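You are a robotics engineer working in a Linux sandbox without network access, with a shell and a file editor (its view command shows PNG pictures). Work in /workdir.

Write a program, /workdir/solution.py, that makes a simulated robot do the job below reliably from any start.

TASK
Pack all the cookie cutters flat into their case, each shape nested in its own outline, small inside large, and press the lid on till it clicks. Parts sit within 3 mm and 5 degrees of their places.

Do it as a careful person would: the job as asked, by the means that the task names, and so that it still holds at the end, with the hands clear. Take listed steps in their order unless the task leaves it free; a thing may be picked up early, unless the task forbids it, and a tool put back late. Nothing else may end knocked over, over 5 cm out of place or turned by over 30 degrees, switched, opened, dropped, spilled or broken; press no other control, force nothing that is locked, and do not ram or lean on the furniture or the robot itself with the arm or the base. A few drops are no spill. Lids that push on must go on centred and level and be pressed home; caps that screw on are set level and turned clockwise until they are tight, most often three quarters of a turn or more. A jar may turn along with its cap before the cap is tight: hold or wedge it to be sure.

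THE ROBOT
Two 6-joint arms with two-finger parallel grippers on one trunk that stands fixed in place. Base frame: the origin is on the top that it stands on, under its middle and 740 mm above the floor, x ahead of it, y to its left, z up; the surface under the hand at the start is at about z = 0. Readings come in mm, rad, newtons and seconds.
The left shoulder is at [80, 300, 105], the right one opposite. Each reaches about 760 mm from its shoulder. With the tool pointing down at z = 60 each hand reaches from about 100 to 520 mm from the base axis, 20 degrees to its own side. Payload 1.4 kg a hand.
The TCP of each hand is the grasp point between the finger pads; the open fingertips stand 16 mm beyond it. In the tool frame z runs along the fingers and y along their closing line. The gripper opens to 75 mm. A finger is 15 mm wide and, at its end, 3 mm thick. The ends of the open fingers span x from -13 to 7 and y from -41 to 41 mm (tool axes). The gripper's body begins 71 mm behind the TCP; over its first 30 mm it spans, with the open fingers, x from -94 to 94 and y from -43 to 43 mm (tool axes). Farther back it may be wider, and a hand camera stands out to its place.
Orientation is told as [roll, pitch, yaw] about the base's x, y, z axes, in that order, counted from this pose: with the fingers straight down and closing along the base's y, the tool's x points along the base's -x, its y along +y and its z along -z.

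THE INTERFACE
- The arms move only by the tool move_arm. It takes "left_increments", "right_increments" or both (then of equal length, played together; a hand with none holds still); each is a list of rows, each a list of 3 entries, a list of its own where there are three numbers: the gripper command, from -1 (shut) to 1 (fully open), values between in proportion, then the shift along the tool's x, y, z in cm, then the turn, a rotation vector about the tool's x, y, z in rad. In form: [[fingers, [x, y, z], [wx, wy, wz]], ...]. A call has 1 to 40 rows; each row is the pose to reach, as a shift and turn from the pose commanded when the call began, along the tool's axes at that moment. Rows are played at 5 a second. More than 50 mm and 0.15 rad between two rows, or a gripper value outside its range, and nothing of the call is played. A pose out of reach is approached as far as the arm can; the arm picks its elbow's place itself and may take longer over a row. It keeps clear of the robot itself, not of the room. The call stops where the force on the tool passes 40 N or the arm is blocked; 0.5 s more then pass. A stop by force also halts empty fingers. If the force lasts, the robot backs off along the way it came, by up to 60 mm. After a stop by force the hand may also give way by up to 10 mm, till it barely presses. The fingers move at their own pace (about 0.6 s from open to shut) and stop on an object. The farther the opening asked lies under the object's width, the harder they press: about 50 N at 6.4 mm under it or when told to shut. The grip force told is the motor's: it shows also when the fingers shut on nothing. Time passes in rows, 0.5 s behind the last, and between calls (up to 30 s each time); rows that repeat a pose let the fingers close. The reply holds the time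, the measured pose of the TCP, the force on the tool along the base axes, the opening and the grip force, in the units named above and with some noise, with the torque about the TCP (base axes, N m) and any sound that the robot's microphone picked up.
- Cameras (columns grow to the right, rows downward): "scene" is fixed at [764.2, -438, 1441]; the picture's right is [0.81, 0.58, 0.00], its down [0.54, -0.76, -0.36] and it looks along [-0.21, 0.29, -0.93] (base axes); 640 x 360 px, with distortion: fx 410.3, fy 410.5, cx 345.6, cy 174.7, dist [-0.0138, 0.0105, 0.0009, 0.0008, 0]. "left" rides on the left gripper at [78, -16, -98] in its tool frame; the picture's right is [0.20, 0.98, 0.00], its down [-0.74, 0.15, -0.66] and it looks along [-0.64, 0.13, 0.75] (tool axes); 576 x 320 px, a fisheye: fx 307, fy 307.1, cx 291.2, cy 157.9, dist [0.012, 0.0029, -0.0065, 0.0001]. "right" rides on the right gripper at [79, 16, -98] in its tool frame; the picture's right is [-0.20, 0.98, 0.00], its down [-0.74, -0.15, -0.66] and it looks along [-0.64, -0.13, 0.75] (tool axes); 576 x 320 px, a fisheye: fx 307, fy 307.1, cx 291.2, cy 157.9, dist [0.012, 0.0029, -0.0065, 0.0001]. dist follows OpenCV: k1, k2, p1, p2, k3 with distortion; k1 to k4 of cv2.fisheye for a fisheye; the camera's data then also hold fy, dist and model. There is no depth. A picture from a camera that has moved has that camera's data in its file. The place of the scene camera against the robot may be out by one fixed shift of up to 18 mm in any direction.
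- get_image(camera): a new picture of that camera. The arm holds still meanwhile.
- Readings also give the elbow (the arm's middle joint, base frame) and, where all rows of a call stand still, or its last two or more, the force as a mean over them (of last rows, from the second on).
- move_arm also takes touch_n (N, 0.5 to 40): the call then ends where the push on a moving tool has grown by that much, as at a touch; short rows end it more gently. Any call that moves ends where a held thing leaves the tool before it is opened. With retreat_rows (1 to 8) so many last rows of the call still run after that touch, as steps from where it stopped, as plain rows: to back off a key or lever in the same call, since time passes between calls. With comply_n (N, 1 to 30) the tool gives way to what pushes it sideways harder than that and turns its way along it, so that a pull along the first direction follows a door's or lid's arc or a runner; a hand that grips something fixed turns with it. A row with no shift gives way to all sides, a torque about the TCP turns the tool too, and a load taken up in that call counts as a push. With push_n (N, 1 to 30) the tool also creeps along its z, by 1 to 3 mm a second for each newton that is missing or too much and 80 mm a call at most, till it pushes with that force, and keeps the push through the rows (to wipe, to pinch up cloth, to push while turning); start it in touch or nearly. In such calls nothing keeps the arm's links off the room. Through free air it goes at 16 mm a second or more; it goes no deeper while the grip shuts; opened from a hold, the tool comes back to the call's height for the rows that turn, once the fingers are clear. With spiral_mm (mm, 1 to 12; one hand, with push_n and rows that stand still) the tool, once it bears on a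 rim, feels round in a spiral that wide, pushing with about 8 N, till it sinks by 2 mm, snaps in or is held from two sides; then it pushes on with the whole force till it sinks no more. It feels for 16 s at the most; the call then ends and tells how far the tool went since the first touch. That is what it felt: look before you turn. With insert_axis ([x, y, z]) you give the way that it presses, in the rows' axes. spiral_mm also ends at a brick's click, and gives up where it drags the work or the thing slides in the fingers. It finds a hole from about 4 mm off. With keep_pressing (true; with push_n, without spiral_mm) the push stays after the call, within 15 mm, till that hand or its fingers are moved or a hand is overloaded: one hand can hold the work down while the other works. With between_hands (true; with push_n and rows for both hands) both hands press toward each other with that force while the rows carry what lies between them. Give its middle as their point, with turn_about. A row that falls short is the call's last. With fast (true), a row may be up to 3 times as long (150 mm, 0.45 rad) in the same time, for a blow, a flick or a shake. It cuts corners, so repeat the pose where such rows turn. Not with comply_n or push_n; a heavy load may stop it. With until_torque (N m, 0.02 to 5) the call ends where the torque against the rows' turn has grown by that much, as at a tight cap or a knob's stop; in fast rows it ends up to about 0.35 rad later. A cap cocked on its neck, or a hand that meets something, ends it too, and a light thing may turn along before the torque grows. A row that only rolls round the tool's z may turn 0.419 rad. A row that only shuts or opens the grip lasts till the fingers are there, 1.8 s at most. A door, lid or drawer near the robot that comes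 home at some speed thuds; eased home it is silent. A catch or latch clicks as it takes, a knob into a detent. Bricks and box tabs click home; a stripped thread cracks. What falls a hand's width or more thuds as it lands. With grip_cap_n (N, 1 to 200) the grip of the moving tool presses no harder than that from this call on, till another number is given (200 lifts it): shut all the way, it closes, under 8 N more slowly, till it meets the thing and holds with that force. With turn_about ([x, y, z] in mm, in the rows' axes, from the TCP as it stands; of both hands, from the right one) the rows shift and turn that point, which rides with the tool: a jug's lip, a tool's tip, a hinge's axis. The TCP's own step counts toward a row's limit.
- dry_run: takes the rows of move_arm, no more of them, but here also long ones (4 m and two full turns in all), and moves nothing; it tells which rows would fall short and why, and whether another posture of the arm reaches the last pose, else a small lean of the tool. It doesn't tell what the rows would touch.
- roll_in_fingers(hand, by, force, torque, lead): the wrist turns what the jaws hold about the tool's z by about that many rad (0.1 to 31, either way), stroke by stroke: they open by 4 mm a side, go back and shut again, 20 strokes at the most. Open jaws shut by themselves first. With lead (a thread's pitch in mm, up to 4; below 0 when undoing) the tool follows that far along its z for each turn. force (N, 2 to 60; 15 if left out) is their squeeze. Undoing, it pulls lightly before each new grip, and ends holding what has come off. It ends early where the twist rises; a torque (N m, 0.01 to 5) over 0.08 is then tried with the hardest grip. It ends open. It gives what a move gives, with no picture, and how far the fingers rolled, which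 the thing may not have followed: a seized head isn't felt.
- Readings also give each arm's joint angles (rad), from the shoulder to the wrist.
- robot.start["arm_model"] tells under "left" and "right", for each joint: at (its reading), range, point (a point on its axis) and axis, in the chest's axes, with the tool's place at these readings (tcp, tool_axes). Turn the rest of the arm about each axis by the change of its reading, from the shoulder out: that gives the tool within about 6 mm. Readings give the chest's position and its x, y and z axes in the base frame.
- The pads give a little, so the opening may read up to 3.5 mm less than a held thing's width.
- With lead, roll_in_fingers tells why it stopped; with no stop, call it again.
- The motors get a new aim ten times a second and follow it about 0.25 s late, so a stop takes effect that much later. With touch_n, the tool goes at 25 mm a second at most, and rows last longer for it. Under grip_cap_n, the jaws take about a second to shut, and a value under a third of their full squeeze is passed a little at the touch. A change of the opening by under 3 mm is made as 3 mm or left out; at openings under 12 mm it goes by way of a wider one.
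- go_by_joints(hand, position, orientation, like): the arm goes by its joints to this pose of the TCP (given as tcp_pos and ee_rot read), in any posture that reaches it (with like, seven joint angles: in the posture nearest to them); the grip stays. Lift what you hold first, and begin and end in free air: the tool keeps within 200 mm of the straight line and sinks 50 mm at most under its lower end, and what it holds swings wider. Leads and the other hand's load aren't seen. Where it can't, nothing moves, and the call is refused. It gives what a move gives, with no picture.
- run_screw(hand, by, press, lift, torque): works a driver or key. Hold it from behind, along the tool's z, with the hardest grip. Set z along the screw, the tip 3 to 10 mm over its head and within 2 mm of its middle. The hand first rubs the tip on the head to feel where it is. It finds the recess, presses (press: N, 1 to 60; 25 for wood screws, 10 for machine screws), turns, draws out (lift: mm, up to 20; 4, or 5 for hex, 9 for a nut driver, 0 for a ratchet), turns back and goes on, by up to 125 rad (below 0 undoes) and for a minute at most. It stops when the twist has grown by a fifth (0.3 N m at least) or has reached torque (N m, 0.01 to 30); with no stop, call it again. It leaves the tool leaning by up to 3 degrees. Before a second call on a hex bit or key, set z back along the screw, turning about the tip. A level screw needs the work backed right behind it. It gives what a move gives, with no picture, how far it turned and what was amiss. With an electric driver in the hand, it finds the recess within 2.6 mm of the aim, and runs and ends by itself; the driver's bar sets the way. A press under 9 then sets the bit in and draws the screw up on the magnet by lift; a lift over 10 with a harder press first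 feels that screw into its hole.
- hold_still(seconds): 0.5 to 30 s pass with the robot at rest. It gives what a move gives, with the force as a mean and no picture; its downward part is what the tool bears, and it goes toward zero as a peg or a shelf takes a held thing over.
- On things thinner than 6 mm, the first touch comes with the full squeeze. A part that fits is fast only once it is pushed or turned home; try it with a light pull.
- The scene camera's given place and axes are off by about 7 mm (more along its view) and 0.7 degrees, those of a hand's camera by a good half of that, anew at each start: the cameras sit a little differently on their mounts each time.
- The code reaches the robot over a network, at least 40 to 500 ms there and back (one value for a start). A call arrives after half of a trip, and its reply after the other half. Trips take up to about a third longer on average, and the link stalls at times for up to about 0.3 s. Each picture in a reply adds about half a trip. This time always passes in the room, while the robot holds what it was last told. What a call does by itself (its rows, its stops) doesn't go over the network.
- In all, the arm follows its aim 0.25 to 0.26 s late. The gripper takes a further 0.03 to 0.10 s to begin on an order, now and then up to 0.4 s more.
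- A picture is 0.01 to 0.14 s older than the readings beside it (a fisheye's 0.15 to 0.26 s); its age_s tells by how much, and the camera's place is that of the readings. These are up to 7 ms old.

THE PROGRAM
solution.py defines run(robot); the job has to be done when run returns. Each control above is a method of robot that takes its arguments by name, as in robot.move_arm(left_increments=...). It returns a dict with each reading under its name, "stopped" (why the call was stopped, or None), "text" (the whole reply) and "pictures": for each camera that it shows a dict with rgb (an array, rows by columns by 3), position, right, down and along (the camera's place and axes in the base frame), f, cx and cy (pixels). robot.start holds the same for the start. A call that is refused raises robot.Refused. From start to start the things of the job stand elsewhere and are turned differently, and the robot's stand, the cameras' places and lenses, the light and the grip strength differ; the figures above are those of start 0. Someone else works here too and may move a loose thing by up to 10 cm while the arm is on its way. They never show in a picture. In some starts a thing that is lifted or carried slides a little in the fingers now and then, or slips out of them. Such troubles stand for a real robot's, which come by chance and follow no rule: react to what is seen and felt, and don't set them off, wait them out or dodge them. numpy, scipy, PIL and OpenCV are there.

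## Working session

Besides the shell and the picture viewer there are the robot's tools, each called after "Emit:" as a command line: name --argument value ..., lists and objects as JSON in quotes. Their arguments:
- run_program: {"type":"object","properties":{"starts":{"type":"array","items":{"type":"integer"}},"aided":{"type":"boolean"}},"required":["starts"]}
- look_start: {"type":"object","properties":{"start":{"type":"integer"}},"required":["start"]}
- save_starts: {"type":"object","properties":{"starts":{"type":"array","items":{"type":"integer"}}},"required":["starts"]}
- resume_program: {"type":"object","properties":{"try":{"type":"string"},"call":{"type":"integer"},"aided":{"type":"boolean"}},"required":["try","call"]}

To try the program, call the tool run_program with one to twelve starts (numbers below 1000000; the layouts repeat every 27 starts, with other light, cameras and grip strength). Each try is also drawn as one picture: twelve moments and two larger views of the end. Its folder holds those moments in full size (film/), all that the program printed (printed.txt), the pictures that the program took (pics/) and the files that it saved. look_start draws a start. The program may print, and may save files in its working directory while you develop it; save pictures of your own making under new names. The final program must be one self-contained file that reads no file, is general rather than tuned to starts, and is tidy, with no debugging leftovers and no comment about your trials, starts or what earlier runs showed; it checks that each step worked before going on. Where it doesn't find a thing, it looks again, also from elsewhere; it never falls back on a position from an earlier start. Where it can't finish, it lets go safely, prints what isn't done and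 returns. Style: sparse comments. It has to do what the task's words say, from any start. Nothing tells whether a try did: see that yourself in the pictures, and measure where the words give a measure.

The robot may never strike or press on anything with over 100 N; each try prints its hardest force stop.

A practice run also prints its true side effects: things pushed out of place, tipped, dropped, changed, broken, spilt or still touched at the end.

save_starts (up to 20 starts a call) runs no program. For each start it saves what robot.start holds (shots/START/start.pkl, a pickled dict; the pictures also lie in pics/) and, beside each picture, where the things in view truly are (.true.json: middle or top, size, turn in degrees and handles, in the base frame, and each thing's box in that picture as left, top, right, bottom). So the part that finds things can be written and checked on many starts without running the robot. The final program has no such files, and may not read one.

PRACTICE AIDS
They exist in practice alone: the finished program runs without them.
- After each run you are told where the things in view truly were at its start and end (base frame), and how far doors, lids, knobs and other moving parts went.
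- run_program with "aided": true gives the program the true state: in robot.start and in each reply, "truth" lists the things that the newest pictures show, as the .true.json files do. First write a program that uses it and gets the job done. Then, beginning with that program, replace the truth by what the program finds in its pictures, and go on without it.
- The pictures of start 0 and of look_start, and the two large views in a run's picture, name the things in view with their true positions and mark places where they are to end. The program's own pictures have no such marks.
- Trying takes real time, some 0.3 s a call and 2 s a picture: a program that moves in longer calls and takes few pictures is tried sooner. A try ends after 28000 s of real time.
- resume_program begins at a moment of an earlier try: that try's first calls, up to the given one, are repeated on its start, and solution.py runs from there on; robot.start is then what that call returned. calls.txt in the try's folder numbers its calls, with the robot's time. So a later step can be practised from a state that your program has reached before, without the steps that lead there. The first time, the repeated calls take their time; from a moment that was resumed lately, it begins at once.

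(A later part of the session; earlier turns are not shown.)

```bash
cd /workdir; cat src/10_head.py src/15_log.py src/20_parts.py src/30_view.py
```

```text
"""Packs nested cookie cutters into their case and presses the lid on.

Lengths are in mm, angles in rad. Poses are 4x4 matrices.
"""
import functools
import itertools

import cv2
import numpy as np
from scipy.spatial.transform import Rotation

PI = np.pi
UP = np.array([0., 0., 1.])


class Trouble(Exception):
    """A step did not work."""


# ---------------------------------------------------------------- geometry

def pose(p=(0, 0, 0), turn=(0, 0, 0)):
    T = np.eye(4)
    T[:3, :3] = cv2.Rodrigues(np.array(turn, float))[0]
    T[:3, 3] = p
    return T


def flat(x, y, yaw=0., z=0.):
    return pose((x, y, z), (0, 0, yaw))


def inv(T):
    out = np.eye(4)
    out[:3, :3] = T[:3, :3].T
    out[:3, 3] = -T[:3, 3] @ T[:3, :3]
    return out


def apply(T, X):
    return np.asarray(X, float) @ T[:3, :3].T + T[:3, 3]


def turn_of(T):
    return Rotation.from_matrix(T[:3, :3]).as_rotvec()


def twist(T):
    return np.r_[T[:3, 3], turn_of(T)]


def yaw_of(T):
    return np.arctan2(T[1, 0] - T[0, 1], T[0, 0] + T[1, 1])


def tilt_of(T):
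    return np.arccos(np.clip(T[2, 2], -1, 1))


def levelled(T, z=0.):
    return flat(T[0, 3], T[1, 3], yaw_of(T), z)


def raised(T, dz):
    return pose((0, 0, dz)) @ T


def gap(A, B):
    """Distance and angle between two poses."""
    d = twist(inv(A) @ B)
    return norm(d[:3]), norm(d[3:])


def blend(A, B, s):
    T = A @ pose(turn=s * turn_of(inv(A) @ B))
    T[:3, 3] = A[:3, 3] + s * (B[:3, 3] - A[:3, 3])
    return T


def wrap(a, period=2 * PI):
    return (a + period / 2) % period - period / 2


def norm(v):
    return np.linalg.norm(v, axis=-1)


def unit(v):
    return v / (norm(v)[..., None] + 1e-12)


def dot(a, b):
    return (a * b).sum(-1)


def ramp(v, low, high):
    return np.clip((v - low) / (high - low), 0, 1)


def circle(radius, count=24):
    a = np.arange(count) * 2 * PI / count
    return radius * np.c_[np.cos(a), np.sin(a)]


def square(half):
    return half * np.array([[1., 1], [-1, 1], [-1, -1], [1, -1]])


def grown(P, d):
    """A counter-clockwise polygon with its sides moved outward by d."""
    n = unit(np.roll(P, -1, 0) - P)[:, ::-1] * [1, -1]
    m = np.roll(n, 1, 0)
    return P + d * (n + m) / (1 + dot(n, m))[:, None]


np.set_printoptions(precision=1, suppress=True, linewidth=200)  #D
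LINES = []  #D
def log(*a, quiet=False): LINES.append(' '.join(f'{x:.2f}' if isinstance(x, (float, np.floating)) else str(x) for x in a))  #D
# ---------------------------------------------------------------- the parts

WALL, HEIGHT, NEST_STEP = 2., 22., 3.5
CASE_HALF, CASE_FOOT, CASE_FLOOR, CASE_RIDGE, CASE_RIM = 95.8, 3., 8., 13., 34.6
LID_HALF, LID_TOP, KNOB_RADIUS, KNOB_FOOT, KNOB_TOP = 100., 13.5, 16.3, 33., 42.
COLOURS = ('red', 'yellow', 'blue', 'white')
SIZES = ('large', 'medium', 'small', 'tiny')
POCKETS = {'star': (-45., 45.), 'heart': (45., 45.), 'round': (-45., -45.), 'square': (45., -45.)}
SYMMETRY = {'star': 5, 'heart': 1, 'round': 24, 'square': 4}


def large_outline(shape):
    if shape == 'star':
        return circle(32., 10)[:, ::-1] * [-1, 1] * np.tile([1, .6], 5)[:, None]
    if shape == 'heart':
        a = np.linspace(-PI / 4, 3 * PI / 4, 8)
        lobe = 17.4 * np.c_[np.cos(a), np.sin(a)] + [12.3, 9.75]
        return np.vstack([[0, -27.15], lobe, lobe[-2::-1] * [-1, 1]])
    return circle(30.2) if shape == 'round' else square(25.5)


def outline_of(shape, level):
    return grown(large_outline(shape), -NEST_STEP * level)


def likeness(rgb, colour):
    """How surely pixels are of a colour, from 0 to 1."""
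    r, g, b = np.moveaxis(rgb, -1, 0)
    if colour == 'red':
        return ramp((r - g - .7 * np.abs(g - b)) / (r + 15), .2, .36)
    if colour == 'yellow':
        return ramp((np.minimum(g, .95 * r) - b - 2 * np.maximum(g - r, 0)) / (r + 15), .17, .3)
    if colour == 'blue':
        return ramp((b - (r + g) / 2) / (b + 15), .16, .3)
    return ramp((r + b - 1.9 * g) / (g + 15), -.12, 0) * ramp(g, 70, 130)


HUE = {'red': (1, -.6, -.6), 'yellow': (.5, .5, -1.2), 'blue': (-1.2, 0, 1),
       'white': (.5, 0, .5), 'brown': (-.33, -.33, -.33), 'wood': (0, .7, .3)}


class Body:
    """Upright walls, with sample points on the edges that a picture can show.

    A ring is (outline, wall, foot, top, colour, kind). The top of a 'thin'
    ring shows as one bright band; 'ridge' and 'box' rings show as outlines
    against what lies behind them, a box only on its outside.
    """

    def __init__(self, rings, spacing=2.5):
        rows, walls = [], []

        def along(P):
            e = np.roll(P, -1, 0) - P
            length = norm(e)
            count = np.maximum(1, np.round((length - 1.5) / spacing).astype(int))
            i = np.repeat(np.arange(len(P)), count)
            f = np.concatenate([(np.arange(k) + .5) / k - .5 for k in count])
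            t = unit(e)[i]
            p = P[i] + e[i] / 2 + t * (f * np.maximum(length[i] - 1.5, 0))[:, None]
            return p, t, t[:, ::-1] * [1, -1]

        def add(p, z, tangent, face, other, width=0.):
            zero = np.zeros((len(p), 1))
            vectors = [np.c_[v, zero] if v.ndim == 2 else zero + v for v in (tangent, face, other)]
            rows.append(np.c_[p, zero + z, np.hstack(vectors), zero + width, zero + HUE[colour]])

        for outline, wall, foot, top, colour, kind in rings:
            if kind == 'thin':
                p, t, n = along(grown(outline, -wall / 2))
                add(p, top, t, n, UP, wall)
                self.colour = colour
            for P, side in ((outline, 1), (grown(outline, -wall), -1)):
                walls.append(np.c_[P, np.roll(P, -1, 0) - P, np.tile([foot, top], (len(P), 1))])
                if kind == 'box' and side < 0:
                    continue
                p, t, n = along(P)
                add(p, foot, t, side * n, -UP)
                if kind != 'thin':
                    add(p, top, t, side * n, UP)
                if side > 0:
                    n = unit(np.roll(P, -1, 0) - P)[:, ::-1] * [1, -1]
                    for z in np.arange(foot + 3, top - 3, 3.2):
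                        add(P, z, UP, n, np.roll(n, 1, 0))
        rows = np.vstack(rows)
        self.points, self.tangent, self.face, self.other = np.split(rows[:, :12], 4, axis=1)
        self.width, self.hue = rows[:, 12], rows[:, 13:]
        self.start, self.run, self.span = np.split(np.vstack(walls), 3, axis=1)

    def hides(self, eye, X, beyond):
        """Whether a wall cuts the sight lines from eye to X, up to that share of their length."""
        D, w, e = X - eye, self.start - eye[:2], self.run
        det = np.outer(D[:, 0], e[:, 1]) - np.outer(D[:, 1], e[:, 0]) + 1e-9
        t = (w[:, 0] * e[:, 1] - w[:, 1] * e[:, 0]) / det
        u = (np.outer(D[:, 1], w[:, 0]) - np.outer(D[:, 0], w[:, 1])) / det
        z = eye[2] + t * D[:, 2:]
        return ((u >= 0) & (u <= 1) & (t > 0) & (t < beyond)
                & (z > self.span[:, 0]) & (z < self.span[:, 1])).any(1)

    def visible(self, eye):
        """The samples that show from eye, and the way out of the body across each."""
        V = eye - self.points
        i = np.flatnonzero(((dot(V, self.face) > 0) != (dot(V, self.other) > 0)) | (self.width > 0))
        band, X = self.width[i] > 0, self.points[i]
        out = unit(np.cross(self.tangent[i], V[i]))
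        out *= np.sign(dot(out, self.face[i] + self.other[i] * ~band[:, None]))[:, None]
        ok = np.empty(len(i), bool)
        ok[band] = ~self.hides(eye, X[band], .995)
        ok[~band] = ~self.hides(eye, (X + .7 * out)[~band], 2) & ~self.hides(eye, X[~band], .97)
        return i[ok], out[ok]


@functools.lru_cache(None)
def case_body():
    rings = [(grown(large_outline(shape), 5.1) + at, 3.5, CASE_FLOOR, CASE_RIDGE, 'brown', 'ridge')
             for shape, at in POCKETS.items()]
    return Body(rings + [(square(CASE_HALF), 3., CASE_FOOT, CASE_RIM, 'white', 'box')], 3.5)


@functools.lru_cache(None)
def lid_body():
    return Body([(square(LID_HALF), LID_HALF - 1, 0., LID_TOP, 'red', 'box'),
                 (circle(KNOB_RADIUS, 16), KNOB_RADIUS - 1, KNOB_TOP - .5, KNOB_TOP, 'wood', 'box')], 3.5)


@functools.lru_cache(None)
def cutter_body(shape, level):
    return Body([(outline_of(shape, level), WALL, 0., HEIGHT, COLOURS[level], 'thin')], 2.)


# ---------------------------------------------------------------- pictures

BLUR = 1.15


class View:
    """A picture with its camera. Poses of things are told in the camera's frame."""

    def __init__(self, picture):
        self.rgb = np.asarray(picture['rgb'], np.float32)
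        self.size = np.array(self.rgb.shape[1::-1])
        self.focal = np.array([picture['f'], picture.get('fy', picture['f'])])
        self.centre = np.array([picture['cx'], picture['cy']])
        self.dist = np.r_[picture.get('dist', []), np.zeros(5)]
        self.fisheye = picture.get('model') == 'fisheye'
        u, _, vt = np.linalg.svd(np.array([picture[k] for k in ('right', 'down', 'along')]).T)
        self.told = pose(picture['position'])
        self.told[:3, :3] = u @ vt
        self.blocked = np.zeros(self.rgb.shape[:2], np.float32)

    def pixel(self, X):
        k = self.dist
        if self.fisheye:
            r = norm(X[..., :2]) + 1e-9
            a = np.arctan2(r, X[..., 2])
            s = np.minimum(a * a, 2.)
            a = a * (1 + s * (k[0] + s * (k[1] + s * (k[2] + s * k[3]))))
            return X[..., :2] * (a / r)[..., None] * self.focal + self.centre
        x, y = X[..., 0] / X[..., 2], X[..., 1] / X[..., 2]
        s = x * x + y * y
        g = 1 + s * (k[0] + s * (k[1] + s * k[4]))
        return np.stack([x * g + 2 * k[2] * x * y + k[3] * (s + 2 * x * x),
                         y * g + 2 * k[3] * x * y + k[2] * (s + 2 * y * y)], -1) * self.focal + self.centre

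    def ray(self, uv):
        m = (np.asarray(uv, float) - self.centre) / self.focal
        for _ in range(6):
            r = norm(m)[..., None] + 1e-9
            X = np.concatenate([m * np.sin(r) / r, np.cos(r)] if self.fisheye else [m, r * 0 + 1], -1)
            m = m + (uv - self.pixel(X)) / self.focal
        return unit(X)

    def on_plane(self, camera, uv, z):
        d = self.ray(uv) @ camera[:3, :3].T
        return camera[:3, 3] + d * (z - camera[2, 3]) / np.minimum(d[..., 2:], -1e-3)

    def inside(self, uv, margin=0):
        return ((uv > margin) & (uv < self.size - 1 - margin)).all(-1)

    def paint(self, solids, corner=(0, 0), size=None, zoom=1):
        """Mask of convex solids, each given by its corners."""
        mask = np.zeros(np.array(self.size if size is None else size)[::-1] * zoom, np.uint8)
        for uv in ((self.pixel(np.asarray(solids)) - corner + .5) * zoom - .5) * 16:
            cv2.fillConvexPoly(mask, cv2.convexHull(uv.round().astype(np.int32)), 1, cv2.LINE_8, 4)
        return mask

    def samples(self, body, T, others=()):
        """The body's edge samples in open view: numbers, pixels and outward normals."""
        i, out = body.visible(inv(T)[:3, 3])
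        X = apply(T, body.points[i])
        uv = self.pixel(X)
        n = unit(self.pixel(X + .1 * body.tangent[i] @ T[:3, :3].T) - uv)[:, ::-1] * [1, -1]
        out = out @ T[:3, :3].T
        n *= np.sign(dot(self.pixel(X + .1 * out) - uv, n))[:, None]
        ok = self.inside(uv, 4)
        ok[ok] = self.blocked[uv[ok, 1].round().astype(int), uv[ok, 0].round().astype(int)] == 0
        for other, place in others:
            back = inv(place)
            for side in (-1.3, 1.3):
                ok[ok] = ~other.hides(back[:3, 3], apply(back, (X + side * out)[ok]), .99)
        return i[ok], uv[ok], n[ok]

    def edges(self, body, T, reach, others=()):
        """Seeks each sample's edge along its normal, up to reach pixels away."""
        i, uv, n = self.samples(body, T, others)
        if len(i) < 8:
            return i[:0], uv[:0], n[:0], len(i)
        band = body.width[i] > 0
        side = apply(T, body.points[i] + body.face[i] * body.width[i, None] / 2)
        half = np.where(band, np.maximum(np.abs(dot(self.pixel(side) - uv, n)), .9), 0)
        shifts = np.arange(-reach - .5, reach + .51, .5)
        steps = np.arange(-reach - 7, reach + 7.01, .5)
        line = uv[:, None] + steps[:, None] * n[:, None]
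        across = (n[:, ::-1] * [1, -1])[:, None]
        profile = sum(cv2.remap(self.rgb, (line + k * across).astype(np.float32), None, cv2.INTER_CUBIC,
                                borderMode=cv2.BORDER_REPLICATE) for k in (-1, 0, 1)) / 3
        slope = np.gradient(profile, .5, axis=1)
        x = (steps - shifts[:, None]).astype(np.float32)
        outer, inner = (np.exp(-.5 * ((x - h[:, None, None].astype(np.float32)) / BLUR) ** 2) @ slope / 2
                        for h in (half, -half))
        overlap = np.exp(-(np.maximum(half, .9) / BLUR) ** 2)[:, None]
        power = dot(outer, outer)
        both = (power + dot(inner, inner) - 2 * overlap * dot(outer, inner)) / (1 - overlap ** 2)
        power = np.where(band[:, None], both, power)
        gate = ramp(-dot(outer, body.hue[i][:, None]) / np.sqrt(power + 1), 0, .33)
        if band.any():
            middle = profile[band, 13:-13]
            bright = likeness(middle, body.colour) * middle.max(-1)
            gate[band] = (bright / np.maximum(bright.max(1, keepdims=True), 50)) ** 3
        peak = (power[:, 1:-1] >= power[:, :-2]) & (power[:, 1:-1] > power[:, 2:])
        score = peak * (np.sqrt(power) * gate * np.exp(-.5 * (shifts / reach) ** 2))[:, 1:-1]
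        j, k = score.argmax(1) + 1, np.arange(len(i))
        a, b, c = power[k, j - 1], power[k, j], power[k, j + 1]
        shift = shifts[j] + np.clip(.25 * (a - c) / (a - 2 * b + c - 1e-6), -.5, .5)
        ok = score.max(1) > 6
        return i[ok], (uv + shift[:, None] * n)[ok], n[ok], len(i)

    def fit(self, body, T, spread, reaches=(6, 4, 3, 2, 2), others=()):
        """Fits the body's pose to its edges, starting from T, which is good to spread in its own axes."""
        start, prior = T, np.diag(1 / np.array(spread, float) ** 2)
        for reach in reaches:
            i, uv, n, count = self.edges(body, T, reach, others)
            if len(i) < 8:
                return Fit(start, 0., 0, prior)
            P = body.points[i]
            for _ in range(3):
                miss = dot(self.pixel(apply(T, P)) - uv, n)
                G = (dot(self.pixel(apply(T, P + .01 * np.eye(3)[:, None])) - uv, n) - miss).T / .01
                J = np.c_[G, np.cross(P, G)]
                weight = 1 / ((reach / 5) ** 2 + miss ** 2) / 2
                H = (J.T * weight) @ J + prior
                d = -np.linalg.solve(H, J.T @ (weight * miss) + prior @ twist(inv(start) @ T))
                T = T @ pose(d[:3], d[3:])
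        good = int((np.abs(miss) < .7).sum())
        return Fit(T, good / count, good, H)

    def slide(self, body, T, reach, others=()):
        """T swung about the camera to where the body's outline meets most edges."""
        i, uv, n = self.samples(body, T, others)
        keep = (body.width[i] == 0) | (dot(inv(T)[:3, 3] - body.points[i], body.face[i]) < 0)
        i, uv, n = i[keep], uv[keep], n[keep]
        span = np.arange(-reach, reach + 1, 2.)
        grid = np.stack(np.meshgrid(span, span), -1).reshape(-1, 2)
        score = np.zeros(len(grid))
        for hue in np.unique(body.hue[i], axis=0):
            k = (body.hue[i] == hue).all(1)
            plane = cv2.GaussianBlur(self.rgb @ -hue.astype(np.float32), (0, 0), 2)
            slope = np.dstack(np.gradient(plane)[::-1]) * (1 - self.blocked[..., None])
            seen = cv2.remap(slope, (uv[k][:, None] + grid).astype(np.float32), None, cv2.INTER_LINEAR)
            score += np.clip(dot(seen, n[k][:, None]), -8, 8).sum(0)
        middle = uv.mean(0) if len(uv) else self.centre
        return pose(turn=np.cross(self.ray(middle), self.ray(middle + grid[score.argmax()]))) @ T

    def guess_cutters(self, camera, level, shapes, near, radius, foot, covers):
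        """Shapes and poses whose silhouettes match the level's colour around a point, the best first."""
        scale, half = 1.5, 48
        span = np.arange(-radius // scale - half, radius // scale + half + 1) * scale
        grid = near + np.stack(np.meshgrid(span, span), -1)
        X = apply(inv(camera), np.dstack([grid, grid[..., 0] * 0 + foot + HEIGHT]))
        uv = self.pixel(X).astype(np.float32)
        shown = self.inside(uv) & (cv2.remap(self.blocked, uv, None, cv2.INTER_NEAREST) == 0) & ~covers(grid)
        ink = (likeness(cv2.remap(self.rgb, uv, None, cv2.INTER_LINEAR), COLOURS[level]) * shown).astype(np.float32)
        balance = np.float32(1.5 * ink - .5 * shown)
        aside = norm(grid - near)[half:-half, half:-half] / radius
        shrink, middle = HEIGHT / (camera[2, 3] - foot), near
        for _ in range(2):
            guesses = []
            for shape in shapes:
                for yaw in np.arange(0, 2 * PI / SYMMETRY[shape] - .01, PI / 12):
                    top = grown(outline_of(shape, level), -1) @ flat(0, 0, yaw)[:2, :2].T
                    rings = [top + s * shrink * (camera[:2, 3] - middle - top) for s in np.linspace(0, 1, 14)]
                    rings = [np.int32((ring / scale + half) * 16) for ring in rings]
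                    mask = cv2.polylines(np.zeros((2 * half + 1,) * 2, np.uint8), rings, True, 1, 2, shift=4)
                    halo = np.float32(cv2.dilate(mask, np.ones((11, 11), np.uint8)) - mask)
                    score = (cv2.matchTemplate(balance, np.float32(mask), cv2.TM_CCORR)
                             - cv2.matchTemplate(ink, halo, cv2.TM_CCORR)) / mask.sum() - .15 * aside
                    at = grid[half:-half, half:-half].reshape(-1, 2)[score.argmax()]
                    guesses.append((score.max(), shape, flat(*at, yaw, foot)))
            guesses.sort(key=lambda guess: -guess[0])
            middle = guesses[0][2][:2, 3]
        return [guess[1:] for guess in guesses if guess[0] > max(.1, guesses[0][0] - .25)]


class Fit:
    def __init__(self, place, share, count, information):
        self.place, self.share, self.count, self.information = place, share, count, information

    def good(self, share=.55, count=30):
        return self.share >= share and self.count >= count
```

```bash
cd /workdir; cat src/40_kin.py src/50_arm.py
```

```text
# ---------------------------------------------------------------- the arms

SHOULDER, UPPER_ARM, FOREARM, FOREARM_BEND, WRIST = 20., 264., 252.2, .2402, 73.9
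TCP = np.array([44.1, 0., 166.3])
DOWN = pose(turn=(0, PI, 0))


class Chain:
    """Kinematics of an arm, with the joints of both arms counted like those of the right one."""

    def __init__(self, start, side):
        model = start['arm_model'][side]
        self.base = np.array(start['chest position']) + np.r_[model['point'][0][:2], model['point'][1][2]]
        limits = np.array(model['range'])[[0, 1, 3, 4, 5, 6]] - np.array([0, 0, 0, 0, PI / 2, 0])[:, None]
        if side == 'left':
            limits[0] = -limits[0, ::-1]
        self.low, self.high = limits.T

    def joints(self, q):
        """Places of the elbow, the wrist's first joint and its middle."""
        a = np.array([q[1], q[1] + q[2] - FOREARM_BEND, q[1] + q[2] + q[3]])
        links = np.array([UPPER_ARM, FOREARM, WRIST])
        r = SHOULDER + np.cumsum(links * np.sin(a))
        return self.base + np.c_[r * np.cos(q[0]), r * np.sin(q[0]), np.cumsum(links * np.cos(a))]

    def forward(self, q):
        T = (pose(self.joints(q)[2], (0, 0, q[0])) @ pose(turn=(0, q[1] + q[2] + q[3], 0))
             @ pose(turn=(q[4], 0, 0)) @ pose(turn=(0, 0, q[5])))
        T[:3, 3] += T[:3, :3] @ TCP
        return T

    def inverse(self, T):
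        """Joint angles for a pose; the elbow stays just short of straight where it is too far."""
        w = apply(T, -TCP) - self.base
        swing = np.arctan2(w[1], w[0])
        M = flat(0, 0, -swing)[:3, :3] @ T[:3, :3]
        pitch = np.arctan2(M[0, 2], M[2, 2]) % (2 * PI)
        r, z = np.hypot(*w[:2]) - SHOULDER - WRIST * np.sin(pitch), w[2] - WRIST * np.cos(pitch)
        bend = np.arccos(np.clip((r * r + z * z - UPPER_ARM ** 2 - FOREARM ** 2) / (2 * UPPER_ARM * FOREARM), -1, 1))
        lift = np.arctan2(r, z) - np.arctan2(FOREARM * np.sin(bend), UPPER_ARM + FOREARM * np.cos(bend))
        return np.array([swing, lift, bend + FOREARM_BEND, pitch - lift - bend - FOREARM_BEND,
                         -np.arcsin(np.clip(M[1, 2], -1, 1)), np.arctan2(M[1, 0], M[1, 1])])

    def jacobian(self, q):
        """Shift and turn of the tool, in its own axes, for each joint."""
        back = inv(self.forward(q))
        return np.array([twist(back @ self.forward(q + 1e-5 * e)) for e in np.eye(6)]).T / 1e-5

    def margin(self, q):
        """How far the joints stay from their ends and the elbow from straight."""
        return min((q - self.low).min(), (self.high - q).min(), (q[2] - FOREARM_BEND - .12) / 2)


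def read_pose(reply, side):
    T = pose(reply[side + '_tcp_pos'])
    T[:3, :3] = Rotation.from_euler('xyz', reply[side + '_ee_rot']).as_matrix() @ DOWN[:3, :3]
    return T


class Joints:
    """Drives an arm by its joint angles, allowing for the friction and the play of its gears."""

    PLAY = np.array([2.6, 0, 0, 1, 3.5, 3.5]) / 1000
    GAIN = np.array([.6, .8, 1.1, .45, .4, .6])
    SCATTER = np.array([2.5, 3., 2.5, 1.2, 1.5, 2.5]) / 1000

    def __init__(self, robot, side):
        self.robot, self.side, self.chain = robot, side, Chain(robot.start, side)
        self.drag = np.array([[4, 14, 9, 9, 8, 8], [4, 19, 19, 9, 8, 8]]) / 1000
        self.stick = np.array([[5, 30, 17, 9, 9, 10], [5, 32, 23, 11, 9, 10]]) / 1000
        self.opening, self.q = 75., np.zeros(6)
        self.read(robot.start)
        self.aim, self.sure = self.motor, False

    def read(self, reply):
        q = np.array(reply[self.side + '_joint angles'])[[0, 1, 3, 4, 5, 6]] - [0, 0, 0, 0, PI / 2, 0]
        if self.side == 'left':
            q *= [-1, 1, 1, 1, -1, -1]
        weight = np.array([10, 10, 10, 1500, 1500, 1500])
        J = self.chain.jacobian(q) * weight[:, None]
        miss = twist(inv(self.chain.forward(q)) @ read_pose(reply, self.side)) * weight
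        self.motor = q + np.linalg.solve(J.T @ J + 2000 ** 2 * np.eye(6), J.T @ miss)
        self.q = np.clip(self.q, self.motor - self.PLAY, self.motor + self.PLAY)
        self.width = reply[self.side + '_finger_gap']
        self.reply = reply

    def balls(self, q):
        """Centres and radii of balls that enclose the arm."""
        hand = apply(self.chain.forward(q), [[-35, 0, -95], [0, 0, 0], [80, 0, -105]])
        line = np.vstack([self.chain.base * [1, 1, 0], self.chain.base, self.chain.joints(q), hand])
        line = np.c_[line, (35, 40, 42, 40, 45, 60, 40, 30)]
        return (line[:-1] + np.linspace(0, 1, 7)[:, None, None] * np.diff(line, axis=0)).reshape(-1, 4)

    def anchor(self):
        """Makes the commanded pose known again, by an absolute order to stay in place."""
        q = np.clip(self.motor, self.chain.low + .03, self.chain.high - .03)
        q[2] = max(q[2], FOREARM_BEND + .15)
        T = self.chain.forward(q)
        angles = Rotation.from_matrix((T @ DOWN)[:3, :3]).as_euler('xyz')
        try:
            self.read(self.robot.go_by_joints(hand=self.side, position=T[:3, 3].tolist(), orientation=angles.tolist()))
            self.aim, self.sure = q, True
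        except self.robot.Refused as e:
            log('anchor refused', e)  #D
            pass

    def rows(self, path):
        back = inv(self.chain.forward(self.aim))
        steps = [twist(back @ self.chain.forward(q)) for q in path]
        return {self.side + '_increments': [[self.opening / 37.5 - 1, list(d[:3] / 10), list(d[3:])] for d in steps]}

    def can_run(self, path):
        return 'short' not in self.robot.dry_run(**self.rows(path[::-(len(path) // 30 + 1)][::-1]))['text']

    def play(self, path, **options):
        """Plays joint angles as rows and tells whether they ran to their end."""
        for k in range(0, len(path), 40):
            part = np.clip(path[k:k + 40], self.chain.low + .002, self.chain.high - .002)
            self.read(self.robot.move_arm(**self.rows(part), **options))
            self.aim = part[-1]
            if self.reply['stopped'] or 'out of reach' in self.reply['text'] or 'short' in self.reply['text']:
                log('STOP', self.reply['text'][:400])  #D
                self.aim, self.sure = self.motor, False
                return False
        return True

    def grip(self, opening, **options):
        self.opening = min(opening, 75.)
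        self.play([self.aim], **options)

    def spaced(self, path, step):
        """The path from the commanded pose on, cut into rows of at most step mm."""
        path = [self.aim] + list(path)
        fine = [a + (b - a) * k / 4 for a, b in zip(path, path[1:]) for k in range(4)] + path[-1:]
        poses = [self.chain.forward(q) for q in fine]
        sizes = [max(np.multiply(gap(A, B), (1, 330))) for A, B in zip(poses, poses[1:])]
        length = np.r_[0, np.cumsum(sizes) + 1e-6 * np.arange(1, len(fine))]
        marks = np.linspace(0, length[-1], int(length[-1] / step) + 2)[1:]
        return list(np.array([np.interp(marks, length, column) for column in np.array(fine).T]).T)

    def follow(self, path, step=38., free=True, **options):
        """Runs through joint angles, leading each joint by its friction, which it learns in free air."""
        link, way, led, joint = self.q, np.zeros(6), [], np.arange(6)
        for q in path:
            change = q - link
            way = np.where(np.abs(change) > .002, np.sign(change), way)
            link = np.where(np.abs(change) > .002, q, link)
            led.append(q + way * (self.drag[(way < 0).astype(int), joint] + self.PLAY))
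        self.q = self.q - 10 * way
        done = self.play(self.spaced(led, step) + led[-1:], **options)
        log('follow', (self.q - path[-1]) * 1000, way.astype(int), quiet=True)  #D
        if done and free:
            short = (path[-1] - self.q) * way * (np.abs(change) > .008)
            self.drag[(way < 0).astype(int), joint] += np.clip(.3 * short, -.003, .003)
        return done

    def nudge(self, change):
        """Shifts joints by small angles with one pulse just past their static friction."""
        before, sign, way, joint = self.motor, np.sign(change), (change < 0).astype(int), np.arange(6)
        turn = np.where(change != 0, self.q + change + sign * self.PLAY - before, 0)
        push = sign * self.stick[way, joint] + turn / self.GAIN
        done = self.play(self.spaced([before + push], 46.) + [before + turn] * 2)
        short = (before + turn - self.motor) * sign
        log('nudge', turn * 1000, (self.motor - before) * 1000, quiet=True)  #D
        self.stick[way, joint] = np.clip(self.stick[way, joint] + np.clip(.5 * short / self.GAIN, -.004, .004), 0, .06)
        return done

    def best_nudge(self, J, miss):
        """The joint shifts that best undo a weighted miss, given that each shift scatters."""
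        best, least, size = np.zeros(6), dot(miss, miss), dot(J.T, J.T)
        for used in itertools.product((False, True), repeat=6):
            used = np.array(used)
            if used.any():
                A, change = J[:, used], np.zeros(6)
                change[used] = np.linalg.solve(A.T @ A + np.diag(.06 * size[used] + 1), A.T @ miss)
                cost = norm(J @ change - miss) ** 2 + dot(size, used * self.SCATTER ** 2 + .06 * change ** 2)
                if cost < least:
                    best, least = change, cost
        return best


FINGER = np.array([[16, -7.1, 5.5, 2.1], [-15.2, -30, 8, 6.2], [-49.8, -47, 8.3, 20.5], [-63.7, -64, 9.7, 24]])


def finger_solids(side, width):
    """A finger as three wedges, in the tool's frame."""
    cuts = np.array([[[x, side * (width / 2 + .8 + y), z] for x in (back, front) for y in (0, thick)]
                     for z, back, front, thick in FINGER])
    return np.concatenate([cuts[:-1], cuts[1:]], axis=1)


class Arm(Joints):
    """An arm that learns from its camera how its true pose differs from the readings.

    The state of the Kalman filter: joint offsets (6), sag under load (3), the
    camera's seat (6), and x, y, yaw of the case (3) and of one other thing (3).
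    """

    SLOT = {'case': slice(15, 18), 'thing': slice(18, 21)}

    def __init__(self, robot, side):
        super().__init__(robot, side)
        self.state = np.r_[np.zeros(6), .018, -.03, .03, np.zeros(12)]
        self.cover = np.diag(np.r_[.02, [.04] * 5, .012, .025, .03, [4.] * 3, [.007] * 3, [1e3] * 6] ** 2)
        self.seat, self.seated = pose((79, 16 if side == 'right' else -16, -98)), False
        self.last_look = self.q

    def offsets(self, q, state):
        elbow, wrist, hand = norm((self.chain.joints(q) - self.chain.base)[:, :2]) * np.r_[np.sign(q[1] + .08), 1, 1]
        hand += 55 * np.sin(q[1] + q[2] + q[3])
        load = [(hand + .8 * wrist + 1.2 * elbow) / 1000 - .6, (hand + .8 * wrist - 1.8 * elbow) / 1000 - .35,
                (hand - wrist) / 1000]
        return state[:6] + np.r_[0, state[6:9] * load, 0, 0]

    def tool(self, q=None, state=None):
        q, state = self.q if q is None else q, self.state if state is None else state
        return self.chain.forward(q + self.offsets(q, state))

    def mount(self, state=None):
        state = self.state if state is None else state
        return pose(state[9:12], state[12:15]) @ self.seat

    def camera(self):
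        return self.tool() @ self.mount()

    def angles(self, T):
        """The readings at which the tool truly has pose T."""
        q = self.chain.inverse(T)
        return q - self.offsets(q - self.state[:6], self.state)

    def look(self):
        """A picture of the hand's camera, with the gripper marked as blocking it."""
        view = View(self.robot.get_image(camera=self.side)['pictures'][self.side])
        if not self.seated:
            self.seat, self.seated = inv(read_pose(self.reply, self.side)) @ view.told, True
        solids = np.vstack([finger_solids(side, self.width) for side in (-1, 1)])
        mask = view.paint(apply(inv(self.mount()), solids))
        mask[274:, 100:480] = 1
        view.blocked = cv2.dilate(mask, np.ones((7, 7), np.uint8)).astype(np.float32)
        moved = np.abs(self.q - self.last_look).sum()
        self.cover[:6, :6] += np.eye(6) * .002 ** 2 * moved
        self.last_look = self.q
        return view

    def correct(self, predict, noise, gate):
        """One iterated Kalman step; predict gives the miss for a state."""
        state = self.state
        for _ in range(3):
            miss = predict(state)
            J = np.array([predict(state + 1e-5 * e) - miss for e in np.eye(len(state))]).T / 1e-5
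            S = J @ self.cover @ J.T + noise(J)
            miss = miss + J @ (self.state - state)
            K = np.linalg.solve(S, J @ self.cover).T
            state = self.state - K @ miss
        if miss @ np.linalg.solve(S, miss) > gate ** 2:
            return False
        self.state, self.cover = state, self.cover - K @ S @ K.T
        return True

    def find_fingertips(self, view):
        """Learns the camera's seat from where the fingertips show."""
        tips, seen = [], []
        for side in (-1, 1):
            solids = finger_solids(side, self.width)
            tips.append(solids[0, :4].mean(0))
            tip = view.pixel(apply(inv(self.mount()), tips[-1]))
            u, v = (tip - [20, 16]).astype(int)
            shape = view.paint(apply(inv(self.mount()), solids), (u, v), (40, 44), 8).astype(np.float32)
            shape = cv2.GaussianBlur(cv2.resize(shape, (40, 44), interpolation=cv2.INTER_AREA), (0, 0), .8)
            window = view.rgb[v - 22:v + 66, u - 22:u + 62].max(2)
            score = cv2.matchTemplate(-np.minimum(window, np.percentile(window, 45)), shape, cv2.TM_CCOEFF_NORMED)
            _, best, _, at = cv2.minMaxLoc(cv2.resize(score, None, fx=10, fy=10, interpolation=cv2.INTER_CUBIC))
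            if best < .95:
                return False
            seen.append(tip + (np.array(at) + .5) / 10 - 22.5)
        return self.correct(lambda state: (view.pixel(apply(inv(self.mount(state)), tips)) - seen).ravel(),
                            lambda J: np.eye(4) * .6 ** 2, 5)

    def place_of(self, slot, state=None):
        return flat(*(self.state if state is None else state)[self.SLOT[slot]])

    def learn(self, slot, fit, fresh=False):
        """Takes in the sight of a thing that stands flat on the table, and tells where it is."""
        def miss(state):
            return twist(inv(fit.place) @ inv(self.tool(self.q, state) @ self.mount(state)) @ self.place_of(slot, state))

        def noise(J):
            play = J[:, :6] * np.array([3, 1, 1, 1.5, 2, 2]) / 1000
            floor = np.array([.3, .3, .6, .006, .006, .004]) ** 2
            return 3 * np.linalg.inv(fit.information) + np.diag(floor) + play @ play.T

        if fresh or not self.correct(miss, noise, 6):
            T, part = self.camera() @ fit.place, self.SLOT[slot]
            self.state[part] = T[0, 3], T[1, 3], yaw_of(T)
            self.cover[part] = self.cover[:, part] = 0
            self.cover[part, part] = np.diag([100., 100., .3]) ** 2
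            self.correct(miss, noise, 6)
        return self.place_of(slot)

    def miss(self, point, goal, q=None):
        """How a frame that rides on the tool lies off a goal, along and about the goal's axes."""
        return twist(inv(goal) @ self.tool(q) @ point)

    def edge_toward(self, point, goal, tolerance, stride=7.):
        """One nudge toward the goal, by at most stride along its z. False if there is nothing to gain."""
        now = self.miss(point, goal)
        J = np.array([self.miss(point, goal, self.q + 1e-5 * e) - now for e in np.eye(6)]).T / 1e-5
        now[2] = np.clip(now[2], -stride, stride)
        change = self.best_nudge(J / np.c_[tolerance], -now / tolerance)
        if change.any() and not self.nudge(change * min(1, .04 / np.abs(change).max())):
            raise Trouble('the arm was stopped')
        return change.any()

    def trim(self, point, goal, tolerance, tries=4):
        """Nudges on till the readings have the frame within the tolerance of the goal."""
        for _ in range(tries):
            if norm(self.miss(point, goal) / tolerance) < 1 or not self.edge_toward(point, goal, tolerance):
                break
```

```bash
cd /workdir; cat src/60_table.py src/62_plan.py
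```

```text
# ---------------------------------------------------------------- the scene picture

CELL = 3.
GRID = np.stack(np.meshgrid(np.arange(-420, 1020, CELL), np.arange(-900, 900, CELL), indexing='ij'), -1)


def disc(size):
    return cv2.getStructuringElement(cv2.MORPH_ELLIPSE, (int(size / CELL) | 1,) * 2)


def morph(mask, operation, size):
    return cv2.morphologyEx(mask.astype(np.uint8), operation, disc(size)) > 0


def ring_mean(image, inner, outer):
    span = np.arange(-(outer // CELL), outer // CELL + 1) * CELL
    radius = np.hypot(span, span[:, None])
    kernel = ((radius >= inner) & (radius <= outer)).astype(np.float32)
    return cv2.filter2D(image.astype(np.float32), -1, kernel / kernel.sum())


def blobs(mask):
    count, labels = cv2.connectedComponents(mask.astype(np.uint8))
    return [labels == k for k in range(1, count)]


def cell(xy):
    return tuple(np.moveaxis(np.clip((xy - GRID[0, 0]) / CELL + .5, 0, np.array(GRID.shape[:2]) - 1).astype(int), -1, 0))


class TopView:
    """The scene picture seen from straight above, sorted by colour against the table's own."""

    def __init__(self, view, balls):
        X = apply(inv(view.told), np.dstack([GRID, GRID[..., 0] * 0 + HEIGHT / 2]))
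        uv = view.pixel(X)
        shown = view.inside(uv) & (X[..., 2] > 0)
        logs = np.log(cv2.remap(view.rgb, uv.astype(np.float32), None, cv2.INTER_LINEAR) + 10)
        tones = np.dstack([logs[..., 0] - logs[..., 1], logs[..., 1], logs[..., 2] - logs[..., 1]])
        front = shown & (np.abs(GRID - [330, 0]) < [270, 420]).all(-1)
        front &= tones @ [2, 0, 1] < np.percentile(tones[front] @ [2, 0, 1], 55)
        tones -= np.median(tones[front], axis=0)
        plain = shown & (np.abs(tones[..., 0]) < .11) & (np.abs(tones[..., 2]) < .15)
        main = morph(morph(plain & (tones[..., 0] < .085), cv2.MORPH_OPEN, 30), cv2.MORPH_CLOSE, 110)
        hull = cv2.convexHull(cv2.findNonZero(np.uint8(max(blobs(main), key=np.sum))))
        self.top = cv2.fillConvexPoly(np.zeros(main.shape, np.uint8), hull, 1) > 0
        weight = (plain & self.top).astype(np.float32)[..., None] + 1e-4
        tones -= cv2.blur(tones * weight, (51, 51)) / cv2.blur(weight, (51, 51))[..., None]
        red, light, blue = np.moveaxis(tones * shown[..., None], -1, 0)
        self.bare = shown & self.top & (np.abs(red) < .08) & (np.abs(blue) < .1) & (np.abs(light + .1) < .3)
        self.light = light
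        outside = cv2.distanceTransform(np.uint8(~self.top), cv2.DIST_L2, 3) * CELL
        self.overhang = outside * np.where(shown, 1, .3)
        self.inks = {'red': ramp(red, .15, .35) * ramp(blue, -.12, 0) * ramp(red - blue, .05, .15),
                     'yellow': ramp(-blue, .08, .25) * ramp(red, .03, .12),
                     'blue': ramp(blue, .12, .3) * ramp(-red, -.15, -.05),
                     'white': ramp(light + red, .08, .25) * ramp(red, .02, .07) * ramp(blue, -.1, -.02)}
        self.hidden = np.zeros(main.shape, np.uint8)
        eye = view.told[:3, 3]
        for x, y, z, radius in balls:
            scale = eye[2] / (eye[2] - z)
            at = (eye[:2] + ([x, y] - eye[:2]) * scale - GRID[0, 0]) / CELL
            cv2.circle(self.hidden, (int(at[1]), int(at[0])), int((radius * scale + 10) / CELL), 1, -1)
        self.hidden = (self.hidden > 0) | ~shown
        self.lid = self.find_square(ramp(red, .3, .5), LID_HALF)
        self.case = self.find_square(ramp(light + 2 * red, .12, .3) * ramp(-red, -.55, -.4), CASE_HALF)

    def find_square(self, ink, half):
        """The pose of the square of that size that the ink fills best, and how well it does."""
        ink = np.where(self.hidden, .3, ink * self.top).astype(np.float32)
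        span = np.arange(-54, 55) * CELL
        local, best = np.stack(np.meshgrid(span, span, indexing='ij'), -1), (None, 0.)
        for yaw in np.arange(0, PI / 2, PI / 48):
            size = np.abs(local @ flat(0, 0, yaw)[:2, :2]).max(-1) - half
            inside, outside = size < 0, (size >= 0) & (size < 18)
            score = cv2.filter2D(ink, -1, np.float32(inside / inside.sum() - .6 * outside / outside.sum()))
            if score.max() > best[1]:
                best = flat(*GRID.reshape(-1, 2)[score.argmax()], yaw), score.max()
        return best

    def cutters(self, covered):
        """Level and place of each coloured ring outside the covered area."""
        free = morph(self.top, cv2.MORPH_ERODE, 50) & ~covered & ~self.hidden
        around, found = ring_mean(self.bare, 40, 52), []
        for level, colour in enumerate(COLOURS):
            ink = self.inks[colour] * ~covered
            score = ring_mean(ink, 0, 36 - 4 * level) - ring_mean(ink, 42 - 4 * level, 54 - 4 * level)
            score = cv2.GaussianBlur(score, (0, 0), 2)
            ok = free & (score > .13) & (score == cv2.dilate(score, disc(80))) & (around > .3)
            if colour == 'white':
                ok &= (around > .6) & (ring_mean(self.light, 14, 21) > ring_mean(self.light, 0, 8) + .1)
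            found += [(level, xy) for xy in GRID[ok] if all(norm(xy - other) > 40 for _, other in found)]
        return found


def footprint(place, half):
    return np.abs((GRID - place[:2, 3]) @ place[:2, :2]).max(-1) < half


# ---------------------------------------------------------------- what stands where

POLE = np.array([[15 - .28 * z, 0, z, 36 if z < 50 else 22] for z in range(0, 900, 20)])
PAD = pose((-2, 0, 12))
GRIP_HEIGHT = 14.


def hand_pose(x, y, z, yaw, tilt):
    """The tool with the middle of its pads at x, y, z, its fingers leaning toward the yaw."""
    return flat(x, y, yaw, z) @ pose(turn=(0, -tilt, 0)) @ DOWN @ inv(PAD)


@functools.lru_cache(None)
def grips(shape, level):
    """The outside grips on a cutter: where the pads go, closing along y, and the width there."""
    P = outline_of(shape, level)
    P = (P + np.linspace(0, 1, 40)[:, None, None] * (np.roll(P, -1, 0) - P)).reshape(-1, 2)
    middle, first, count = {'star': (0, 0, 10), 'heart': (-2.55, PI / 4, 4),
                            'round': (0, 0, 24), 'square': (0, 0, 4)}[shape]
    found = []
    for yaw in first + np.arange(count) * 2 * PI / count:
        T = flat(0, middle, yaw)
        x, y = ((P - T[:2, 3]) @ T[:2, :2]).T
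        y = y[np.abs(x) < 7.5]
        found.append((T @ flat(0, (y.max() + y.min()) / 2), y.max() - y.min()))
    return found


@functools.lru_cache(None)
def hand_points(side, width):
    """Points on the hand in the tool's frame, each with the room that it wants."""
    rows = []
    for z in (16, 11, 6, 0, -7, -15, -26, -38, -50, -64):
        back, front, thick = (np.interp(-z, -FINGER[:, 0], FINGER[:, k]) for k in (1, 2, 3))
        rows += [(x, way * (width / 2 + y), z, 2.5 + max(-z, 0) / 16)
                 for x in np.linspace(back, front, 3 + (z < -20) * 2) for y in (0, thick + .8) for way in (-1, 1)]
    rows += [(x, y, z, 6) for x in np.linspace(-94, 15, 7) for y in np.linspace(-43, 43, 5) for z in (-71, -101)
             if abs(y) > 40 or x in (-94, 15)]
    aside = 17.5 if side == 'right' else -17.5
    return np.array(rows + [(86, aside, -107, 23), (55, aside / 2, -115, 18), (-44, 0, -130, 45), (-44, 0, -166, 45)])


class Cutter:
    """A cutter; its shape is known once a hand's camera has seen it."""

    def __init__(self, level, place, shape=None):
        self.level, self.place, self.shape = level, place, shape

    @property
    def body(self):
        return cutter_body(self.shape, self.level)

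    @property
    def radius(self):
        return norm(outline_of(self.shape, self.level)).max() if self.shape else 39 - 4.5 * self.level

    def __str__(self):
        return f'{SIZES[self.level]} {self.shape or COLOURS[self.level]} cutter'


class Table:
    """The things on the table. Packed cutters are told in the case's frame, from the innermost on."""

    def __init__(self):
        self.case = self.lid = self.top = None
        self.loose, self.nests = [], {shape: [] for shape in POCKETS}
        self.shifts, self.trust = [], {'case': .35, 'lid': .35}

    def shift(self):
        """What is to be added to places in the scene picture."""
        return np.median(self.shifts, axis=0) if self.shifts else np.zeros(2)

    def covers(self, xy, margin=0., case=True):
        squares = [(self.lid, LID_HALF), (self.case if case else None, CASE_HALF)]
        covered = np.zeros(xy.shape[:-1], bool)
        for place, half in squares:
            if place is not None:
                covered |= np.abs((xy - place[:2, 3]) @ place[:2, :2]).max(-1) < half + margin
        return covered

    def update(self, top):
        """Takes in a scene picture; what it hides stays as it was."""
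        self.top, shift = top, self.shift()
        for name, (place, share) in (('lid', top.lid), ('case', top.case)):
            known = getattr(self, name)
            if share > self.trust[name]:
                self.trust[name], place = min(share, .68), flat(*shift) @ place
                if known is None:
                    setattr(self, name, place)
                elif norm((place - known)[:2, 3]) > 28:
                    log('scene moves', name, share, place[:2, 3], known[:2, 3])  #D
                    setattr(self, name, flat(*place[:2, 3], yaw_of(known) + wrap(yaw_of(place) - yaw_of(known), PI / 2)))
        spots = [(level, xy + shift) for level, xy in top.cutters(self.covers(GRID + shift, 12))]
        empty, kept = morph(top.bare, cv2.MORPH_ERODE, 30) & ~top.hidden, []
        for cutter in self.loose:
            at = cutter.place[:2, 3]
            same = [spot for spot in spots if spot[0] == cutter.level and norm(spot[1] - at) < 32]
            if same and not cutter.shape:
                cutter.place = flat(*same[0][1])
            spots = [spot for spot in spots if all(spot is not other for other in same)]
            if same or not empty[cell(at - shift)]:
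                kept.append(cutter)
        self.loose = kept + [Cutter(level, flat(*xy)) for level, xy in spots]

    def seat(self, shape, turns=0):
        return flat(*POCKETS[shape], turns * 2 * PI / SYMMETRY[shape], CASE_FLOOR)

    def room(self, X, skip=()):
        """How far points stay from the table and from the things on it."""
        z = X[:, 2]
        discs = [(*c.place[:2, 3], c.radius, c.place[2, 3] + HEIGHT) for c in self.loose if c not in skip]
        discs += [(*(self.case @ nest[-1].place)[:2, 3], nest[-1].radius, CASE_FLOOR + HEIGHT)
                  for shape, nest in self.nests.items() if nest and shape not in skip]
        room = z + 1000 * ('table' in skip)
        if 'case' not in skip:
            out = np.abs(apply(inv(self.case), X)[:, :2]).max(1) - CASE_HALF
            room = np.min([room, np.maximum(np.abs(out + 1.5) - 1.5, z - CASE_RIM), np.maximum(out, z - CASE_RIDGE + 2)], 0)
        if self.lid is not None and 'lid' not in skip:
            out = np.abs(apply(inv(self.lid), X)[:, :2]).max(1) - LID_HALF
            room = np.minimum(room, np.maximum(out, z - self.lid[2, 3] - LID_TOP))
            if 'knob' not in skip:
                discs.append((*self.lid[:2, 3], KNOB_RADIUS, self.lid[2, 3] + KNOB_TOP))
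        if discs:
            x, y, radius, top = np.array(discs).T
            room = np.minimum(room, np.maximum(np.hypot(X[:, :1] - x, X[:, 1:2] - y) - radius, X[:, 2:] - top).min(1))
        return room


class Planner:
    """Rates poses of the working arm and finds ways between them."""

    TRAVEL_HEIGHT = 52.

    def __init__(self, arm, idle, table):
        self.arm, self.idle, self.table = arm, idle, table
        self.load = np.zeros((0, 4))

    def polar(self, xy):
        d = xy - self.arm.chain.base[:2]
        return np.arctan2(d[1], d[0]), norm(d)

    def points(self, T, width):
        P = np.vstack([hand_points(self.arm.side, round(width)), self.load])
        return apply(T, P[:, :3]), P[:, 3]

    def clear_of_robot(self, q, X, want):
        """How far the arm stays from the pole, the other arm and its own foot."""
        tall = np.vstack([POLE, self.idle.balls(self.idle.q)])
        P = np.vstack([np.c_[X, want][want > 4], self.arm.balls(q).reshape(7, 7, 4)[:, 2:4].reshape(-1, 4)])
        tall = tall[norm(tall[:, :3] - X[0]) < 480]
        room = (norm(P[:, None, :3] - tall[:, :3]) - P[:, 3:] - tall[:, 3]).min(initial=99)
        off = X - self.arm.chain.base * [1, 1, 0]
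        column = np.maximum(norm(off[:, :2]) - 45, X[:, 2] - 150)
        plate = np.maximum((np.abs(off[:, :2]) - [36, 100]).max(1), X[:, 2] - 20)
        return min(room, (np.minimum(column, plate) - want).min())

    def rate(self, T, width, skip=(), least=.04):
        """The cost of a pose of the tool: infinite where it is out of reach or the hand would touch something."""
        q = self.arm.angles(T)
        margin = self.arm.chain.margin(q)
        if margin < least:
            return np.inf
        X, want = self.points(T, width)
        hand = slice(len(X) - len(self.load))
        room = min((self.table.room(X[hand], skip) - want[hand]).min(), self.clear_of_robot(q, X, want))
        if room < 0:
            return np.inf
        overhang = self.table.top.overhang[cell(X[:, :2] - self.table.shift())].max()
        return 2 * ramp(-margin, -.25, 0) ** 2 + 2 / (1 + room) + overhang / 30

    def lifted(self, q, rise):
        """Straight up where the arm can, else by the shoulder alone."""
        T = self.arm.tool(q)
        up = self.arm.angles(raised(T, rise))
        if self.arm.chain.margin(up) > min(.03, self.arm.chain.margin(q) - .005):
            return up
        return q - np.array([0, rise / max(self.polar(T[:2, 3])[1], 250), 0, 0, 0, 0])

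    def lowest(self, q):
        X, want = self.points(self.arm.tool(q), self.arm.width)
        return (X[:, 2] - np.maximum(want - 6, 0)).min()

    def climb(self, q):
        rise = self.TRAVEL_HEIGHT - self.lowest(q)
        return [q] + [self.lifted(q, h) for h in np.linspace(0, rise, int(rise / 12) + 2)[1:]] if rise > 2 else [q]

    def across(self, stops):
        """Joint angles that pass through the stops and stay level between them."""
        path = []
        for a, b in zip(stops, stops[1:]):
            low = self.lowest(a), self.lowest(b)
            for s in np.linspace(0, 1, int(np.abs(b - a).max() / .12) + 2)[1:]:
                q = a + s * (b - a)
                path.append(self.lifted(q, low[0] + s * (low[1] - low[0]) - self.lowest(q)) if s < 1 else q)
        return path

    def route(self, start, goal):
        """A clear way up, across and down, or None."""
        up, down = self.climb(start), self.climb(goal)[::-1]
        for between in itertools.chain([[]], self.detours(up[-1], down[0])):
            path = self.across([up[-1]] + between + [down[0]])
            if all(self.arm.chain.margin(q) > 0 and self.clear_of_robot(q, *self.points(self.arm.tool(q), 75)) > 0
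                   for q in path):
                return up[1:] + path + down[1:]
        return None

    def detours(self, a, b):
        """Stops for ways that keep nearer to the arm's foot or farther from it."""
        base = self.arm.chain.base
        for radius, roll in itertools.product((240, 170, 130, 330), (0, 1.5, -1.5)):
            stops = [self.arm.angles(hand_pose(base[0] + radius * np.cos(q[0]), base[1] + radius * np.sin(q[0]),
                                               85, q[0] + roll, 0)) for q in (a, b)]
            yield stops

    def viewpoints(self, target, rolls=(0, .8, -.8, 1.6, -1.6), heights=(70, 105, 150, 200)):
        """Poses from which the camera has a point in open view, the better ones first."""
        swing, found = self.polar(target[:2])[0], []
        for roll, tilt, z, gaze in itertools.product(rolls, (0, .25, .5, -.3), heights, (.47, .62)):
            T = hand_pose(0, 0, z, swing + roll, tilt)
            eye, ray = apply(T, self.arm.seat[:3, 3]), T[:3, :3] @ [-np.sin(gaze), 0, np.cos(gaze)]
            distance = (target[2] - eye[2]) / ray[2]
            T[:2, 3] += (target - eye - distance * ray)[:2]
            found.append((distance / 100 + 2 * max(gaze + tilt - .5, 0) + .4 * abs(roll) + abs(tilt), T))
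        found = [(cost + self.rate(T, 75), T) for cost, T in found]
        return [T for cost, T in sorted(found, key=lambda f: f[0]) if cost < np.inf]

    def grasps(self, cutter, place, skip, tilts):
        """The cost of each grip of a cutter that stands at a place, at each tilt of the hand."""
        return np.array([[self.rate(place @ T @ hand_pose(0, 0, GRIP_HEIGHT, 0, tilt), min(width + 14, 75), skip)
                          for tilt in tilts] for T, width in grips(cutter.shape, cutter.level)])

    def picks(self, cutter, place):
        """Ways to pick a cutter up, as cost, pose in the tool's frame and width; first those that fit its pocket too."""
        tilts = np.array([-.6, -.45, -.3, -.15, 0, .15, .3, .42, .54, .64, .72, .79])
        pick = self.grasps(cutter, place, [cutter], tilts) + 2 * np.abs(tilts)
        put = self.grasps(cutter, self.table.case @ self.table.seat(cutter.shape), [cutter, cutter.shape], tilts)
        put += np.where(np.abs(tilts + .02) < .45, 3 * np.abs(tilts + .1), np.inf)
        kinds = len(put) // SYMMETRY[cutter.shape]
        cost = pick + np.minimum([put[k % kinds::kinds].min(0) for k in range(len(put))], 50)
        found = []
        for k, j in zip(*np.unravel_index(np.argsort(cost, axis=None)[:min(np.isfinite(cost).sum(), 16)], cost.shape)):
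            T, width = grips(cutter.shape, cutter.level)[k]
            found.append((cost[k, j], inv(T @ hand_pose(0, 0, GRIP_HEIGHT, 0, tilts[j])), width))
        return found
```

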